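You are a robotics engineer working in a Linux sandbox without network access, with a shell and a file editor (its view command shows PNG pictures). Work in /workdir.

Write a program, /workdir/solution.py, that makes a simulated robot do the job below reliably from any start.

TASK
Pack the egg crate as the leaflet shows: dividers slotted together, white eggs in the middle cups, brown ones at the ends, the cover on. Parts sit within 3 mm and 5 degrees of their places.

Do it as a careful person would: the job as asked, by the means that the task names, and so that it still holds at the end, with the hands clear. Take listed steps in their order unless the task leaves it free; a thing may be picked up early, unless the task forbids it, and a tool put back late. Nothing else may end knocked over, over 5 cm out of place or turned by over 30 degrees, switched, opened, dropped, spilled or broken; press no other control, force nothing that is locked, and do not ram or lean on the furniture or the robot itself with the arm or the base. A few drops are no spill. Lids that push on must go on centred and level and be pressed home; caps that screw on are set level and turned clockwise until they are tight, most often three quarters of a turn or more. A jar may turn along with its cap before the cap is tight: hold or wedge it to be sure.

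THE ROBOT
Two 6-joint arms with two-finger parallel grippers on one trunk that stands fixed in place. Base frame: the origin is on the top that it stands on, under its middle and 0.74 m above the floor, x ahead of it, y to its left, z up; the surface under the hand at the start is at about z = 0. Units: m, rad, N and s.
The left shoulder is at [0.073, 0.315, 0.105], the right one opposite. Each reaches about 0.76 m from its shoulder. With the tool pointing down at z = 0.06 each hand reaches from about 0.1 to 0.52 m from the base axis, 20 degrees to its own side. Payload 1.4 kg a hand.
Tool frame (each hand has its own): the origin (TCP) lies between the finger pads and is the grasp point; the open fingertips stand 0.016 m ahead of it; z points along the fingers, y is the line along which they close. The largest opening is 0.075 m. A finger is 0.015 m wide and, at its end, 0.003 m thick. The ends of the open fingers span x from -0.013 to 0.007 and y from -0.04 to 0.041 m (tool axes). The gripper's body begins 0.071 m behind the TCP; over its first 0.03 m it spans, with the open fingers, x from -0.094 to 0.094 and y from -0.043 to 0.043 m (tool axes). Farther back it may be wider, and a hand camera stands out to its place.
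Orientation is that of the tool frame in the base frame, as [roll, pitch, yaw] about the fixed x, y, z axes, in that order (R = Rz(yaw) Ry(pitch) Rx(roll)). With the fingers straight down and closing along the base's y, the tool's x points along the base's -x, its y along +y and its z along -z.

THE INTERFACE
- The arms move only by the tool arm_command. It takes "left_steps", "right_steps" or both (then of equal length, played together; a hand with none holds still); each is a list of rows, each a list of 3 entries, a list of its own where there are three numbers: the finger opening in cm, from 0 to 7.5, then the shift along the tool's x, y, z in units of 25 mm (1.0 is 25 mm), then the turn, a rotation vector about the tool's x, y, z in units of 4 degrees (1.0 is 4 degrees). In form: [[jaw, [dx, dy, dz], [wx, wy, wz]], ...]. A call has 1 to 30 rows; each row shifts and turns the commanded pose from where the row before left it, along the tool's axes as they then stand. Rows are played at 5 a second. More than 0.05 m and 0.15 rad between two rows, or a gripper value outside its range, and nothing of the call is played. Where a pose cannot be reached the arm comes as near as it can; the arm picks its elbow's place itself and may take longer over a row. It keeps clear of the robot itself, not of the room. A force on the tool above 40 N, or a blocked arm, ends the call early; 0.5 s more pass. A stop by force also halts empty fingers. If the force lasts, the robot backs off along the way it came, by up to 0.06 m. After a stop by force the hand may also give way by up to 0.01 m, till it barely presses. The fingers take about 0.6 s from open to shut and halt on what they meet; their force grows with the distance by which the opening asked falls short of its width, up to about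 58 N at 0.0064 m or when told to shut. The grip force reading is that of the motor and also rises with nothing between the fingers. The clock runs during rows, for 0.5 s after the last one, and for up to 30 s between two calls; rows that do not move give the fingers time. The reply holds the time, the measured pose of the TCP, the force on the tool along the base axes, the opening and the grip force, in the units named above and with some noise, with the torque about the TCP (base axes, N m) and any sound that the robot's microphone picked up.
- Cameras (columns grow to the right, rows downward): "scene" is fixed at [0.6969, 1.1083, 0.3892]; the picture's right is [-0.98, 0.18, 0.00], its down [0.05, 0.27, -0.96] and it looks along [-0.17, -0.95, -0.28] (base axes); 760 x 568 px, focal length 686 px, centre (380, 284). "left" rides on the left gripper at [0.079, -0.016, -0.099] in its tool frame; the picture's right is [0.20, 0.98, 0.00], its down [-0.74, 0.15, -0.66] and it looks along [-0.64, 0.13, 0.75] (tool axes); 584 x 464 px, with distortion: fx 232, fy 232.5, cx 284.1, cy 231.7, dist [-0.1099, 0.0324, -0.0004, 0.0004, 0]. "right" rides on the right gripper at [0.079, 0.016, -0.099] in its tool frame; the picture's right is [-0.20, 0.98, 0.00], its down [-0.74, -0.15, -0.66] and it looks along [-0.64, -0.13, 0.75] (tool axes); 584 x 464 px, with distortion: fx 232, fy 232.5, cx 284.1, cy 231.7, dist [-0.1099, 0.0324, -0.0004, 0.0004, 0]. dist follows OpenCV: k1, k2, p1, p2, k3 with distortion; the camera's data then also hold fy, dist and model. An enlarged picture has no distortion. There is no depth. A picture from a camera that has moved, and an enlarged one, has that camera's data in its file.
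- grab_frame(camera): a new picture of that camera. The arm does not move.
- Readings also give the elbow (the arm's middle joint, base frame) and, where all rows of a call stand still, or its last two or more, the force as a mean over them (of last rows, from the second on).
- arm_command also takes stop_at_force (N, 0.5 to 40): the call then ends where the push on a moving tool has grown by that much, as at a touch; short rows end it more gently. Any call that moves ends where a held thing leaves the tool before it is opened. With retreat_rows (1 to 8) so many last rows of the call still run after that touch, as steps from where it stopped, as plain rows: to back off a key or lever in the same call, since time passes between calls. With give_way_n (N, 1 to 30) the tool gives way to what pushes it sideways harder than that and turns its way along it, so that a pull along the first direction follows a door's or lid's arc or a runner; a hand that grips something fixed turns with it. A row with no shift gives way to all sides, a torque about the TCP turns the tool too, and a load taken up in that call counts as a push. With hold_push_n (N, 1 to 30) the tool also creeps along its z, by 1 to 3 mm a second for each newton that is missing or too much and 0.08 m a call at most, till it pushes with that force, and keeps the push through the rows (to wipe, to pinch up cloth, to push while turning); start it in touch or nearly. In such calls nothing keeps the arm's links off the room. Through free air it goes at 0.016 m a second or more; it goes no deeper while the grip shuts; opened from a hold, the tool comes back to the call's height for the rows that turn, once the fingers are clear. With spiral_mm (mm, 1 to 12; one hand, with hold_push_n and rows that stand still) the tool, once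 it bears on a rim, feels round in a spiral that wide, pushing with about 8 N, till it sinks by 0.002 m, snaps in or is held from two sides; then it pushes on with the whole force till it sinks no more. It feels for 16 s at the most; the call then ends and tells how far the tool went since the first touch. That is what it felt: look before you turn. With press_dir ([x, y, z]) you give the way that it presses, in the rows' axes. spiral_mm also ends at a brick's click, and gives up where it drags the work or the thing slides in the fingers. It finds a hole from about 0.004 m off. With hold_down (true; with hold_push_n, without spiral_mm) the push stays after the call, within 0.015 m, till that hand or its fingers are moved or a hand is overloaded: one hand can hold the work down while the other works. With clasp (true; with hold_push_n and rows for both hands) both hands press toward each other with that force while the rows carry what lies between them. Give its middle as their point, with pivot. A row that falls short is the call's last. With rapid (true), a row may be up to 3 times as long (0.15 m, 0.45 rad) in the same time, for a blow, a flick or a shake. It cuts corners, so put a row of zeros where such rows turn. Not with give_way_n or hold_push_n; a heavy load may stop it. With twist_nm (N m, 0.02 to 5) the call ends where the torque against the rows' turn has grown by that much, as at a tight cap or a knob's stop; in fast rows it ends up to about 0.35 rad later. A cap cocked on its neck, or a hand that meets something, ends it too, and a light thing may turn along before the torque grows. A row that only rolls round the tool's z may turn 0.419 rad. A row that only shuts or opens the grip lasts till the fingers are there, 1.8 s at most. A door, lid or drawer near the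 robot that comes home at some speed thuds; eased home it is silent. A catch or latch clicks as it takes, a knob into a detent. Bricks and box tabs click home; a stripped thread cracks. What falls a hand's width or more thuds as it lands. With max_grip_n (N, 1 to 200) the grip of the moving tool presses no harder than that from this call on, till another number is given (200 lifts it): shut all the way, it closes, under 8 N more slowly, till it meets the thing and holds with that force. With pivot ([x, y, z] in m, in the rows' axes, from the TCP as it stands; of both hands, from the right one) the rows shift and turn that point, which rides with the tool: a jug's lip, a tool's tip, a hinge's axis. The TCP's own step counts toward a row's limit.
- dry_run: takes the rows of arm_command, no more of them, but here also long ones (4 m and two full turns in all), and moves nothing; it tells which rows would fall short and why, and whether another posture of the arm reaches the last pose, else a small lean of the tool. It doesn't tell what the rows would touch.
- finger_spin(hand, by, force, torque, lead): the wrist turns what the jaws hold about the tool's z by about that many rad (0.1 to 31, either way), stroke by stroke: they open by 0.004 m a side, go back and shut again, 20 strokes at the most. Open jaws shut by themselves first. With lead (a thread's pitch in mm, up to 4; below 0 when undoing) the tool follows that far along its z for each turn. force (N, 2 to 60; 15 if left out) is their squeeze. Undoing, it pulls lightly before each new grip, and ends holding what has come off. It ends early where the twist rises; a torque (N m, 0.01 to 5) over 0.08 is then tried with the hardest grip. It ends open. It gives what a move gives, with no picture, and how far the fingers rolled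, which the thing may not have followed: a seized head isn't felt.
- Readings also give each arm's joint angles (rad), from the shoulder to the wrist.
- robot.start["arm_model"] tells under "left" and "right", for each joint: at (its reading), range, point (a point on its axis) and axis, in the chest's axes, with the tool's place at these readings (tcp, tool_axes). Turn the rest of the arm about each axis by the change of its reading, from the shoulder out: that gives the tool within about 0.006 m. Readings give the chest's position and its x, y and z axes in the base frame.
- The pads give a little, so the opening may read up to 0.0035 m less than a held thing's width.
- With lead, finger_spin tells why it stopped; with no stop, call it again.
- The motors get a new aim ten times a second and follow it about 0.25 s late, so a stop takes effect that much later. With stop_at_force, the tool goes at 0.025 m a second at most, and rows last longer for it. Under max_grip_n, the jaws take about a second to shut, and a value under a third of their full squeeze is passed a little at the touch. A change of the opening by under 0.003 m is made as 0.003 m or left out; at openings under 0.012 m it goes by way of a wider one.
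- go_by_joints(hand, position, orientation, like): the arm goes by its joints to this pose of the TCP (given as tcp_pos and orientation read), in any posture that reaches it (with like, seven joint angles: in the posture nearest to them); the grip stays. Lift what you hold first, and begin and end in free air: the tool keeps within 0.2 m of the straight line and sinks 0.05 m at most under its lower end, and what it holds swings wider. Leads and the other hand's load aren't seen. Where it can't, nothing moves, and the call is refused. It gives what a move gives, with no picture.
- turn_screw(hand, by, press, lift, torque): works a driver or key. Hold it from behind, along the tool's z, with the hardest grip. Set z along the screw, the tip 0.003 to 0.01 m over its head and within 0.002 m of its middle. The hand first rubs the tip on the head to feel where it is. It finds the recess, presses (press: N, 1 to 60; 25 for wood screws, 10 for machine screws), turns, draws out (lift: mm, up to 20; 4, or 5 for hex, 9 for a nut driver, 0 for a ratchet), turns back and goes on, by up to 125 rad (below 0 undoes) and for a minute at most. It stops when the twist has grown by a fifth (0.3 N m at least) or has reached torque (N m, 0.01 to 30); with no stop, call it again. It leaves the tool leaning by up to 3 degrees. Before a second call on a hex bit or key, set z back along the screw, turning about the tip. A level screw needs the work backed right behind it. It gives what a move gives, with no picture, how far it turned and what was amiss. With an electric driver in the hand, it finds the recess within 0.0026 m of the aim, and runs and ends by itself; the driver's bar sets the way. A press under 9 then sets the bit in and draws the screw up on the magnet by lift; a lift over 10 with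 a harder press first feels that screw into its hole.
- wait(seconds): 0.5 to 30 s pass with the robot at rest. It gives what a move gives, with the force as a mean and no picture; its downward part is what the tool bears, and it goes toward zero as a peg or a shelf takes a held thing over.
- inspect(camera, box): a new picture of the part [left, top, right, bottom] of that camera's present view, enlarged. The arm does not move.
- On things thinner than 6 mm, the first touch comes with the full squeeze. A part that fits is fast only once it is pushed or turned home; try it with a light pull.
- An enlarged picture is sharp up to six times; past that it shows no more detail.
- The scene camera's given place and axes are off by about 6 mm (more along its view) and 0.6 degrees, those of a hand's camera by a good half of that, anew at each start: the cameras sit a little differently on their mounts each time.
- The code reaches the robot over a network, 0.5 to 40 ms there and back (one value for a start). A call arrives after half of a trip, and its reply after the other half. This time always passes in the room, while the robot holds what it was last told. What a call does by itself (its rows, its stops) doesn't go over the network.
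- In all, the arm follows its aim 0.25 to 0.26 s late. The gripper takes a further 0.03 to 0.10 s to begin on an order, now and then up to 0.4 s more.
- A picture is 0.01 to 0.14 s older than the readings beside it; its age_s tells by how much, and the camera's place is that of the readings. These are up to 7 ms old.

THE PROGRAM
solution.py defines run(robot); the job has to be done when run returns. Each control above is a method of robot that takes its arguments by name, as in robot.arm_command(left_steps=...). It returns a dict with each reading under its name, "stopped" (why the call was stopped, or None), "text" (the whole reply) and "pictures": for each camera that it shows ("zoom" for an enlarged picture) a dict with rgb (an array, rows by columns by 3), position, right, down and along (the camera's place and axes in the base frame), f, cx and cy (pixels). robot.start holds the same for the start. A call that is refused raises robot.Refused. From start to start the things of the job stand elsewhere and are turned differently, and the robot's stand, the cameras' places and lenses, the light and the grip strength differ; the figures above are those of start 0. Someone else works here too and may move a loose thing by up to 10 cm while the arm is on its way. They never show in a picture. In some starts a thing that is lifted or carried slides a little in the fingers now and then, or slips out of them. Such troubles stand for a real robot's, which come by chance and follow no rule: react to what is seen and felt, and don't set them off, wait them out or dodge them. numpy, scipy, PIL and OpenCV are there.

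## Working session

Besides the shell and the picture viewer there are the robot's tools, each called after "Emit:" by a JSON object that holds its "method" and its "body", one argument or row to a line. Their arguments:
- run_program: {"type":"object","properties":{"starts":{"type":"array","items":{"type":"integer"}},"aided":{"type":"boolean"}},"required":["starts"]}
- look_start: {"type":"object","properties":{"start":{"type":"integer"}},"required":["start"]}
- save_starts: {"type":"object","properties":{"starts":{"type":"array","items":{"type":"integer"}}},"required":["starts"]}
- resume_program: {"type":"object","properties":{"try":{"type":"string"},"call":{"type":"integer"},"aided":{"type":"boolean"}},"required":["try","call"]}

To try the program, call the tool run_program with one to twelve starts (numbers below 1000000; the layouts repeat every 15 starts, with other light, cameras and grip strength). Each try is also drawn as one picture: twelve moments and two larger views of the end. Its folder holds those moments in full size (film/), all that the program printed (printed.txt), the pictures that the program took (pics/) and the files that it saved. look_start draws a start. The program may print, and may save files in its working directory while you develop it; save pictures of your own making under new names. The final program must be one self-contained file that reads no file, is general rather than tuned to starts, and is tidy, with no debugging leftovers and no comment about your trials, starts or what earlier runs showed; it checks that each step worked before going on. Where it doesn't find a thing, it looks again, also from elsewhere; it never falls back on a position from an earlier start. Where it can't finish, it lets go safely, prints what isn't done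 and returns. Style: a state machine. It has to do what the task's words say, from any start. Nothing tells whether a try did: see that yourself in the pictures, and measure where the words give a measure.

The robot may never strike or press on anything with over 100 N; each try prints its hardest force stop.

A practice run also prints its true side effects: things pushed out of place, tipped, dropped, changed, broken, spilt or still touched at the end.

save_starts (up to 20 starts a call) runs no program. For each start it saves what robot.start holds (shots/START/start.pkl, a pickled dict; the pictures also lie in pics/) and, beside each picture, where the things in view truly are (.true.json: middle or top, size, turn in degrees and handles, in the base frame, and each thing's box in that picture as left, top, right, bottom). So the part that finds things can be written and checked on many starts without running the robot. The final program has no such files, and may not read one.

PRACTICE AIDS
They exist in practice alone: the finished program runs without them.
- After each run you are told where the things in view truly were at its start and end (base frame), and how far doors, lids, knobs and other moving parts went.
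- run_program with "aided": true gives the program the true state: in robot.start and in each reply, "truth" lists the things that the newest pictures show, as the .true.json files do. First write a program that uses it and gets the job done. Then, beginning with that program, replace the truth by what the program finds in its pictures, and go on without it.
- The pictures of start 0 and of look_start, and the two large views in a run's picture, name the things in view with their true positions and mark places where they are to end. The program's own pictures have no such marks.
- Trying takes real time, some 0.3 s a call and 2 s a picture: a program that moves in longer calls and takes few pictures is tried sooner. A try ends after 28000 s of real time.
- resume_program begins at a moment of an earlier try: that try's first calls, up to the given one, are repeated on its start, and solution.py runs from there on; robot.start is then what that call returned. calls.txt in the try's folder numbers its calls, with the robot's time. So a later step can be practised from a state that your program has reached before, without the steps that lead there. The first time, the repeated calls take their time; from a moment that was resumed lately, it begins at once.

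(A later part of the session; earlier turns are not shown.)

```bash
cd /workdir && sh dev/build.sh dev/hooks.py dev/job.py dev/lab.py && python3 -m pyflakes solution.py 2>/dev/null | head; cat dev/pk2.py dev/sum.py dev/sh.sh
```

```text
2635 solution.py
import sys,glob,re
import numpy as np
for d in sorted(glob.glob(f'/workdir/runs/{int(sys.argv[1]):03d}_start*')):
    L=open(d+'/log.txt').read().split('\n'); cur=None; print(d[-2:],end=' ')
    for l in L+['== end']:
        if cur and (l.startswith('==') or 'grip' in l):
            R=np.array(cur['r']); b=R[:,-1]>0; ins=R[(R[:,2]<13.5)]
            s=f"{cur['n']} r{cur['rad']} b{b.sum():2d}"
            if b.sum()>1: s+=f" sd {R[b,0].std():.1f} {R[b,1].std():.1f} {R[b,5].std():.2f}"
            s+=' X' if cur['x'] or not len(ins) else f" in: al {ins[0,0]:.1f} near {ins[0,6]:.1f} far {ins[0,7]:.1f}"
            print('\n   ',s,end=''); cur=None
        m=re.match(r' *PECK (\w+) radial in seat \[ *(\S+)',l)
        if m: cur=dict(n=m[1][:2],rad=f'{float(m[2]):+.1f}',r=[],x=0)
        m=re.match(r' *steer(.) \((.*?) \| (.*?)\) ends (\S+) (\S+)',l)
        if m and cur: cur['r'].append([float(x) for x in (m[2]+' '+m[3]).split()]+[float(m[4]),float(m[5]),m[1]=='*'])
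        if 'Setback' in l or 'sit well' in l:
            if cur: cur['x']=1
            if "go in" not in l: print('\n    !',l,end='')
    print()
import sys,glob,re
# sum.py run [start] [-v]: short account of runs
a=[x for x in sys.argv[1:] if x!='-v']; V='-v' in sys.argv
for d in sorted(glob.glob(f'/workdir/runs/{int(a[0]):03d}_start{a[1] if len(a)>1 else "*"}'),key=lambda d:int(d.split('start')[1])):
    print('####',d.split('/')[-1]); L=open(d+'/log.txt').read().split('\n'); out=[]; insp=[]; steer=0; call=0
    for l in [l for l in L if 'every row' not in l]:
        if l.startswith('=='):
            call=l.split()[3]
            if steer>4: out.append(f'<{steer} pecks>')
            steer=0
            if insp: out.append('INSP '+' '.join(insp)); insp=[]
            if l.split()[1] in('drag','search') and call!='None': out.append(f'{l.split()[1].upper()}@{call}')
        elif 'steer' in l: steer+=1
        elif 'PLAN' in l:
            m=re.match(r' *PLAN (\w+) (\w+) at \[(.*?)\] (\w+) cost (\S+) tilt (\S+) -> (\w+) \[(.*?)\]',l); p=m[3].split(); q=m[8].split()
            odd=m[4] not in('BY_EDGE','BY_SHELL') or m[7] in('egg','spot') or m[2] in('brown','white') and abs(float(p[2])-38)>2.5
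            out.append(f'{m[1][0].upper()}:{m[2]}/{m[6]}'+(f'({m[4][3:]} {float(p[0]):.0f},{float(p[1]):.0f},{float(p[2]):.0f}->{m[7]} {float(q[0]):.0f},{float(q[1]):.0f})' if odd else ''))
        elif 'INSP' in l:
            m=re.search(r'INSP (\w+).*tilt (\S+) \(est (\S+)\)',l)
            if m: insp.append(f'{m[1][0]}{m[2]}/{m[3]}')
        elif 'EXAM' in l:
            m=re.search(r'EXAM (\w+) (\w*) (\w+).*tilt (\S+) \(est (\S+)\)',l)
            if m: out.append(f'EXAM({m[1][0]},{m[2]},{m[3]},{m[4]}/{m[5]})')
        elif 'DROP' in l: out.append(l.strip())
        elif 'missing' in l: out.append('['+l.strip()[8:(200 if V or call=='None' else 8+l.strip()[8:].index(']')+1)]+']')
        elif 'JUMP' in l: out.append('J:'+l.split()[1])
        elif re.search(r'Setback|!!|Error|sit well|Not done|packed',l): out.append(f'\n  *{call} {l.strip().replace('Setback: ','')[:70]}*')
    print(' '.join(out))
#!/bin/sh
# sh.sh run_dir from to [width]
awk -v a=$2 -v b=$3 '/^== /{c=$4+0} c>=a && c<=b' /workdir/runs/$1/log.txt | sed 's/^ *//; s/miss //; s/steer //; s/^see //' | grep -v -E "^(refined|count_eggs|find|confirm) " | cut -c1-${4:-100}
```

Emit:
{"method": "run_program", "body": {
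  "starts": [34,33,41,36,32,37,43,44],
  "aided": true
}}

```text
start 34: the program ran to its end; ended at 165 s after 126 calls; force stops 0; side effects: none; picture: runs/053_start34/film.png
truly, at the start (base frame, m): egg crate middle [0.391, 0.246, 0.014], turned -112.0 degrees; long divider middle [0.583, 0.435, 0.019], turned -135.0 degrees; short divider middle [0.52, 0.499, 0.019], turned -135.0 degrees; short divider middle [0.552, 0.467, 0.019], turned -135.0 degrees; brown hen egg middle [0.211, 0.015, 0.038], turned -135.0 degrees; white hen egg middle [0.267, 0.07, 0.038], turned -135.0 degrees; brown hen egg middle [0.156, -0.04, 0.038], turned -135.0 degrees; brown hen egg middle [0.211, 0.125, 0.038], turned -135.0 degrees; white hen egg middle [0.101, 0.015, 0.038], turned -135.0 degrees; brown hen egg middle [0.156, 0.07, 0.038], turned -135.0 degrees; crate cover middle [0.747, 0.358, 0.047], turned -147.0 degrees; leaflet middle [0.499, -0.087, 0.133], turned -138.0 degrees
truly, at the end (base frame, m): egg crate middle [0.391, 0.246, 0.014], turned -112.0 degrees; long divider middle [0.391, 0.245, 0.024], turned -112.0 degrees; short divider middle [0.402, 0.273, 0.024], turned 158.0 degrees; short divider middle [0.38, 0.217, 0.024], turned 158.0 degrees; brown hen egg middle [0.211, 0.015, 0.038], turned -135.0 degrees; white hen egg middle [0.267, 0.07, 0.038], turned -135.0 degrees; brown hen egg middle [0.156, -0.04, 0.038], turned -135.0 degrees; brown hen egg middle [0.211, 0.125, 0.038], turned -135.0 degrees; white hen egg middle [0.101, 0.015, 0.038], turned -135.0 degrees; brown hen egg middle [0.156, 0.07, 0.038], turned -135.0 degrees; crate cover middle [0.747, 0.358, 0.047], turned -147.0 degrees; leaflet middle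 [0.499, -0.087, 0.133], turned -138.0 degrees
setbacks 0 reseats 0 open ['brown', 'brown', 'white', 'white', 'brown', 'brown', 'cover'] calls 126 cpu 30

start 33: the program ran to its end; ended at 161 s after 122 calls; force stops 0; side effects: none; picture: runs/053_start33/film.png
truly, at the start (base frame, m): egg crate middle [0.463, 0.164, 0.014], turned 70.0 degrees; long divider middle [0.583, 0.435, 0.019], turned -135.0 degrees; short divider middle [0.52, 0.499, 0.019], turned -135.0 degrees; short divider middle [0.552, 0.467, 0.019], turned -135.0 degrees; brown hen egg middle [0.211, 0.015, 0.038], turned -135.0 degrees; white hen egg middle [0.267, 0.07, 0.038], turned -135.0 degrees; brown hen egg middle [0.033, -0.156, 0.022], turned -47.0 degrees; brown hen egg middle [0.211, 0.125, 0.038], turned -135.0 degrees; white hen egg middle [0.101, 0.015, 0.038], turned -135.0 degrees; brown hen egg middle [0.156, 0.07, 0.038], turned -135.0 degrees; crate cover middle [0.803, 0.331, 0.047], turned 13.0 degrees; leaflet middle [0.544, -0.077, 0.133], turned -135.0 degrees
truly, at the end (base frame, m): egg crate middle [0.463, 0.164, 0.014], turned 70.0 degrees; long divider middle [0.463, 0.163, 0.024], turned -110.0 degrees; short divider middle [0.473, 0.192, 0.024], turned 160.0 degrees; short divider middle [0.452, 0.136, 0.024], turned 160.0 degrees; brown hen egg middle [0.211, 0.015, 0.038], turned -135.0 degrees; white hen egg middle [0.267, 0.07, 0.038], turned -135.0 degrees; brown hen egg middle [0.033, -0.156, 0.022], turned -47.0 degrees; brown hen egg middle [0.211, 0.125, 0.038], turned -135.0 degrees; white hen egg middle [0.101, 0.015, 0.038], turned -135.0 degrees; brown hen egg middle [0.156, 0.07, 0.038], turned -135.0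 degrees; crate cover middle [0.803, 0.331, 0.047], turned 13.0 degrees; leaflet middle [0.544, -0.077, 0.133], turned -135.0 degrees
setbacks 0 reseats 0 open ['brown', 'brown', 'white', 'white', 'brown', 'brown', 'cover'] calls 122 cpu 30

start 41: the program ran to its end; ended at 152 s after 113 calls; force stops 0; side effects: none; picture: runs/053_start41/film.png
truly, at the start (base frame, m): egg crate middle [0.334, 0.289, 0.014], turned -134.0 degrees; long divider middle [0.513, 0.506, 0.019], turned -135.0 degrees; short divider middle [0.449, 0.569, 0.019], turned -135.0 degrees; short divider middle [0.481, 0.537, 0.019], turned -135.0 degrees; brown hen egg middle [0.141, 0.086, 0.038], turned -135.0 degrees; white hen egg middle [0.196, 0.141, 0.038], turned -135.0 degrees; brown hen egg middle [0.086, 0.03, 0.038], turned -135.0 degrees; brown hen egg middle [0.141, 0.196, 0.038], turned -135.0 degrees; white hen egg middle [0.03, 0.086, 0.038], turned -135.0 degrees; brown hen egg middle [0.086, 0.141, 0.038], turned -135.0 degrees; crate cover middle [0.635, 0.395, 0.047], turned -13.0 degrees; leaflet middle [0.372, -0.007, 0.133], turned -141.0 degrees
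truly, at the end (base frame, m): egg crate middle [0.334, 0.289, 0.014], turned -134.0 degrees; long divider middle [0.334, 0.289, 0.024], turned -134.0 degrees; short divider middle [0.355, 0.31, 0.024], turned 136.0 degrees; short divider middle [0.313, 0.267, 0.024], turned 136.0 degrees; brown hen egg middle [0.141, 0.086, 0.038], turned -135.0 degrees; white hen egg middle [0.196, 0.141, 0.038], turned -135.0 degrees; brown hen egg middle [0.086, 0.03, 0.038], turned -135.0 degrees; brown hen egg middle [0.141, 0.196, 0.038], turned -135.0 degrees; white hen egg middle [0.03, 0.086, 0.038], turned -135.0 degrees; brown hen egg middle [0.086, 0.141, 0.038], turned -135.0 degrees; crate cover middle [0.635, 0.395, 0.047], turned -13.0 degrees; leaflet middle [0.372, -0.007, 0.133], turned -141.0 degrees
setbacks 0 reseats 0 open ['brown', 'brown', 'white', 'white', 'brown', 'brown', 'cover'] calls 113 cpu 30

start 36: the program ran to its end; ended at 317 s after 255 calls; force stops 0; side effects: none; picture: runs/053_start36/film.png
truly, at the start (base frame, m): egg crate middle [0.451, 0.149, 0.014], turned 54.0 degrees; long divider middle [0.583, 0.435, 0.019], turned -135.0 degrees; short divider middle [0.52, 0.499, 0.019], turned -135.0 degrees; short divider middle [0.552, 0.467, 0.019], turned -135.0 degrees; brown hen egg middle [0.211, 0.015, 0.038], turned -135.0 degrees; white hen egg middle [0.267, 0.07, 0.038], turned -135.0 degrees; brown hen egg middle [0.156, -0.04, 0.038], turned -135.0 degrees; brown hen egg middle [0.264, 0.327, 0.028], turned 132.0 degrees; white hen egg middle [0.101, 0.015, 0.038], turned -135.0 degrees; brown hen egg middle [0.156, 0.07, 0.038], turned -135.0 degrees; crate cover middle [0.735, 0.329, 0.047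], turned -61.0 degrees; leaflet middle [0.507, -0.114, 0.133], turned -133.0 degrees
truly, at the end (base frame, m): egg crate middle [0.451, 0.149, 0.014], turned 54.0 degrees; long divider middle [0.566, 0.453, 0.013], turned -138.0 degrees; short divider middle [0.52, 0.499, 0.019], turned -135.0 degrees; short divider middle [0.552, 0.466, 0.019], turned -134.0 degrees; brown hen egg middle [0.211, 0.015, 0.038], turned -135.0 degrees; white hen egg middle [0.267, 0.07, 0.038], turned -135.0 degrees; brown hen egg middle [0.156, -0.04, 0.038], turned -135.0 degrees; brown hen egg middle [0.264, 0.327, 0.028], turned 132.0 degrees; white hen egg middle [0.101, 0.015, 0.038], turned -135.0 degrees; brown hen egg middle [0.156, 0.07, 0.038], turned -135.0 degrees; crate cover middle [0.735, 0.329, 0.047], turned -61.0 degrees
setbacks 6 reseats 0 open ['long', 'short', 'short', 'brown', 'brown', 'white', 'white', 'brown', 'brown', 'cover'] calls 255 cpu 95

start 32: the program ran to its end; ended at 151 s after 116 calls; force stops 0; side effects: none; picture: runs/053_start32/film.png
truly, at the start (base frame, m): egg crate middle [0.405, 0.184, 0.014], turned -94.0 degrees; long divider middle [0.583, 0.364, 0.019], turned -135.0 degrees; short divider middle [0.52, 0.428, 0.019], turned -135.0 degrees; short divider middle [0.552, 0.396, 0.019], turned -135.0 degrees; brown hen egg middle [0.211, -0.056, 0.038], turned -135.0 degrees; white hen egg middle [0.267, -0.001, 0.038], turned -135.0 degrees; brown hen egg middle [0.156, -0.111, 0.038], turned -135.0 degrees; brown hen egg middle [0.211, 0.054, 0.038], turned -135.0 degrees; white hen egg middle [0.101, -0.056, 0.038], turned -135.0 degrees; brown hen egg middle [0.156, -0.001, 0.038], turned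 -135.0 degrees; crate cover middle [0.778, 0.288, 0.047], turned -179.0 degrees; leaflet middle [0.57, -0.136, 0.133], turned -134.0 degrees
truly, at the end (base frame, m): egg crate middle [0.405, 0.184, 0.014], turned -94.0 degrees; long divider middle [0.405, 0.184, 0.024], turned 86.0 degrees; short divider middle [0.403, 0.153, 0.024], turned 176.0 degrees; short divider middle [0.407, 0.213, 0.024], turned 176.0 degrees; brown hen egg middle [0.211, -0.056, 0.038], turned -135.0 degrees; white hen egg middle [0.267, -0.001, 0.038], turned -135.0 degrees; brown hen egg middle [0.156, -0.111, 0.038], turned -135.0 degrees; brown hen egg middle [0.211, 0.054, 0.038], turned -135.0 degrees; white hen egg middle [0.101, -0.056, 0.038], turned -135.0 degrees; brown hen egg middle [0.156, -0.001, 0.038], turned -135.0 degrees; crate cover middle [0.778, 0.288, 0.047], turned -179.0 degrees; leaflet middle [0.57, -0.136, 0.133], turned -134.0 degrees
setbacks 0 reseats 0 open ['brown', 'brown', 'white', 'white', 'brown', 'brown', 'cover'] calls 116 cpu 28

start 37: the program ran to its end; ended at 309 s after 223 calls; force stops 0; side effects: none; picture: runs/053_start37/film.png
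truly, at the start (base frame, m): egg crate middle [0.435, 0.182, 0.014], turned 41.0 degrees; long divider middle [0.583, 0.364, 0.019], turned -135.0 degrees; short divider middle [0.52, 0.428, 0.019], turned -135.0 degrees; short divider middle [0.552, 0.396, 0.019], turned -135.0 degrees; brown hen egg middle [0.211, -0.056, 0.038], turned -135.0 degrees; white hen egg middle [0.267, -0.001, 0.038], turned -135.0 degrees; brown hen egg middle [0.156, -0.111, 0.038], turned -135.0 degrees; brown hen egg middle [0.211, 0.054, 0.038], turned -135.0 degrees; white hen egg middle [0.101, -0.056, 0.038], turned -135.0 degrees; brown hen egg middle [0.156, -0.001, 0.038], turned -135.0 degrees; crate cover middle [0.774, 0.342, 0.047], turned 122.0 degrees; leaflet middle [0.525, -0.143, 0.133], turned -131.0 degrees
truly, at the end (base frame, m): egg crate middle [0.435, 0.182, 0.014], turned 41.0 degrees; long divider middle [0.434, 0.182, 0.024], turned -139.0 degrees; short divider middle [0.457, 0.202, 0.024], turned 132.0 degrees; short divider middle [0.412, 0.162, 0.024], turned 131.0 degrees; brown hen egg middle [0.211, -0.056, 0.038], turned -135.0 degrees; white hen egg middle [0.267, -0.001, 0.038], turned -135.0 degrees; brown hen egg middle [0.156, -0.111, 0.038], turned -135.0 degrees; brown hen egg middle [0.211, 0.054, 0.038], turned -135.0 degrees; white hen egg middle [0.101, -0.056, 0.038], turned -135.0 degrees; brown hen egg middle [0.156, -0.001, 0.038], turned -135.0 degrees; crate cover middle [0.774, 0.342, 0.047], turned 122.0 degrees; leaflet middle [0.525, -0.143, 0.133], turned -131.0 degrees
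setbacks 3 reseats 0 open ['brown', 'brown', 'white', 'white', 'brown', 'brown', 'cover'] calls 223 cpu 54

start 43: the program ran to its end; ended at 229 s after 163 calls; force stops 0; side effects: none; picture: runs/053_start43/film.png
truly, at the start (base frame, m): egg crate middle [0.329, 0.21, 0.014], turned 101.0 degrees; long divider middle [0.583, 0.364, 0.019], turned -135.0 degrees; short divider middle [0.52, 0.428, 0.019], turned -135.0 degrees; short divider middle [0.552, 0.396, 0.019], turned -135.0 degrees; brown hen egg middle [0.211, -0.056, 0.038], turned -135.0 degrees; white hen egg middle [0.267, -0.001, 0.038], turned -135.0 degrees; brown hen egg middle [0.253, -0.202, 0.028], turned -48.0 degrees; brown hen egg middle [0.211, 0.054, 0.038], turned -135.0 degrees; white hen egg middle [0.101, -0.056, 0.038], turned -135.0 degrees; brown hen egg middle [0.156, -0.001, 0.038], turned -135.0 degrees; crate cover middle [0.724, 0.17, 0.047], turned -125.0 degrees; leaflet middle [0.522, -0.124, 0.133], turned -135.0 degrees
truly, at the end (base frame, m): egg crate middle [0.329, 0.21, 0.014], turned 101.0 degrees; long divider middle [0.329, 0.21, 0.024], turned 101.0 degrees; short divider middle [0.334, 0.181, 0.024], turned -169.0 degrees; short divider middle [0.323, 0.24, 0.024], turned -169.0 degrees; white hen egg middle [0.267, -0.001, 0.038], turned -135.0 degrees; brown hen egg middle [0.253, -0.202, 0.028], turned -48.0 degrees; brown hen egg middle [0.211, 0.054, 0.038], turned -135.0 degrees; white hen egg middle [0.101, -0.056, 0.038], turned -135.0 degrees; brown hen egg middle [0.156, -0.001, 0.038], turned -135.0 degrees; crate cover middle [0.724, 0.17, 0.047], turned -125.0 degrees; leaflet middle [0.522, -0.124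, 0.133], turned -135.0 degrees
setbacks 1 reseats 0 open ['brown', 'brown', 'white', 'white', 'brown', 'brown', 'cover'] calls 163 cpu 47

start 44: the program ran to its end; ended at 183 s after 139 calls; force stops 0; side effects: none; picture: runs/053_start44/film.png
truly, at the start (base frame, m): egg crate middle [0.357, 0.267, 0.014], turned -80.0 degrees; long divider middle [0.583, 0.435, 0.019], turned -135.0 degrees; short divider middle [0.52, 0.499, 0.019], turned -135.0 degrees; short divider middle [0.552, 0.467, 0.019], turned -135.0 degrees; brown hen egg middle [0.211, 0.015, 0.038], turned -135.0 degrees; white hen egg middle [0.267, 0.07, 0.038], turned -135.0 degrees; brown hen egg middle [0.0, -0.13, 0.021], turned -145.0 degrees; brown hen egg middle [0.243, 0.188, 0.021], turned 21.0 degrees; white hen egg middle [0.101, 0.015, 0.038], turned -135.0 degrees; brown hen egg middle [0.156, 0.07, 0.038], turned -135.0 degrees; crate cover middle [0.752, 0.213, 0.047], turned 165.0 degrees; leaflet middle [0.48, -0.094, 0.133], turned -134.0 degrees
truly, at the end (base frame, m): egg crate middle [0.357, 0.267, 0.014], turned -80.0 degrees; long divider middle [0.357, 0.267, 0.024], turned 100.0 degrees; short divider middle [0.363, 0.237, 0.024], turned -170.0 degrees; short divider middle [0.352, 0.297, 0.024], turned -170.0 degrees; brown hen egg middle [0.211, 0.015, 0.038], turned -135.0 degrees; white hen egg middle [0.267, 0.07, 0.038], turned -135.0 degrees; brown hen egg middle [0.0, -0.13, 0.021], turned -145.0 degrees; brown hen egg middle [0.243, 0.188, 0.021], turned 21.0 degrees; white hen egg middle [0.101, 0.015, 0.038], turned -135.0 degrees; brown hen egg middle [0.156, 0.07, 0.038], turned -135.0 degrees; crate cover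 middle [0.752, 0.213, 0.047], turned 165.0 degrees; leaflet middle [0.48, -0.094, 0.133], turned -134.0 degrees
setbacks 0 reseats 0 open ['brown', 'brown', 'white', 'white', 'brown', 'brown', 'cover'] calls 139 cpu 38
```

```bash
cd /workdir && python3 dev/pk2.py 53; python3 dev/sum.py 53 36; python3 dev/sum.py 53 37;  python3 dev/sum.py 53 43
```

```text
32 
    lo r-0.2 b 1 in: al -0.3 near -0.3 far -0.4
    sh r-1.0 b 0 in: al -1.0 near -0.6 far -0.9
    sh r-0.9 b 0 in: al -0.4 near -0.6 far -0.1
33 
    lo r-0.0 b 0 in: al -0.7 near -0.4 far 0.2
    sh r-1.0 b 0 in: al 0.5 near -0.8 far -0.9
    sh r-1.0 b 1 in: al 0.8 near -0.0 far 0.3
34 
    lo r-0.2 b 1 in: al -1.5 near -0.4 far -0.5
    sh r-1.0 b 1 in: al 0.7 near -0.2 far -0.1
    sh r-0.9 b 0 in: al -1.2 near -0.5 far -0.6
36 
    ! Setback: the left arm stopped: stopped in row 7 (left hand): the held thing left the tool; the commanded pose is now the measured one.
    ! Setback: no long one can be brought to its place.
    ! Setback: no long one can be brought to its place.
    ! Setback: no long one can be brought to its place.
    ! Setback: no long one can be brought to its place.
    ! Setback: no long one can be brought to its place.
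37 
    lo r-0.5 b 1 in: al 0.4 near -0.8 far -0.6
    sh r-0.9 b 0 in: al 0.9 near -0.2 far -0.1
    sh r-0.8 b 1 X
    sh r-0.8 b 0 X
    sh r-0.8 b 0 X
    sh r-0.8 b 0 in: al -0.0 near 0.6 far 0.6
41 
    lo r-0.7 b 0 in: al 0.2 near 0.7 far 0.1
    sh r-0.8 b 1 in: al 0.2 near -0.1 far 0.4
    sh r-0.7 b 0 in: al 0.4 near -0.0 far 0.1
43 
    lo r-0.5 b 1 in: al -0.0 near 0.3 far -0.2
    sh r-0.9 b 1 in: al -1.5 near 0.6 far -0.0
    sh r-0.8 b 0 X
    sh r-0.8 b 0 in: al -0.4 near 0.0 far 0.4
44 
    lo r-0.3 b 0 in: al -1.2 near 0.7 far 0.9
    sh r-1.0 b 1 in: al -0.2 near -0.1 far -0.0
    sh r-0.9 b 0 in: al -0.3 near -0.2 far 0.3
#### 053_start36
[[] leaf 13/-0.1 cove 13/0.4 crat 13/-0.2 long 13/0.0 b12 w13 b12 w12 b12 b18(tilt 3/0 h-127)] L:long/20 
  *35 the left arm stopped: stopped in row 7 (left hand): the held thing lef* SEARCH@50 [['long']] 
  *210 no long one can be brought to its place.* SEARCH@210 [[]] 
  *250 no long one can be brought to its place.* SEARCH@250 [[]] 
  *251 no long one can be brought to its place.* SEARCH@251 [[]] 
  *252 no long one can be brought to its place.* SEARCH@252 [[]] 
  *253 no long one can be brought to its place.* 
  *253 Not done: long, short, short, brown, brown, white, white, brown, brown*
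#### 053_start37
[[] leaf 5/0.7 cove 6/-0.1 crat 4/0.3 long 4/0.3 b4 b4 w4 w4 b5 b5] L:long/25 <6 pecks> L:short/15 L:short/15 
  *99 the short one doesn't go in.* <11 pecks> 
  *134 the short one doesn't go in.* <10 pecks> 
  *165 the short one doesn't go in.* <12 pecks> 
  *198 Not done: brown, brown, white, white, brown, brown, cover not in place*
#### 053_start43
[[] leaf 3/-0.2 cove 3/0.2 crat 3/-0.2 long 2/0.0 b2 b2 w2 w3 b2 b6(tilt 2/0 h-59)] L:long/20 <6 pecks> L:short/15 <7 pecks> L:short/15 
  *130 the short one doesn't go in.* 
  *145 Not done: brown, brown, white, white, brown, brown, cover not in place*
```

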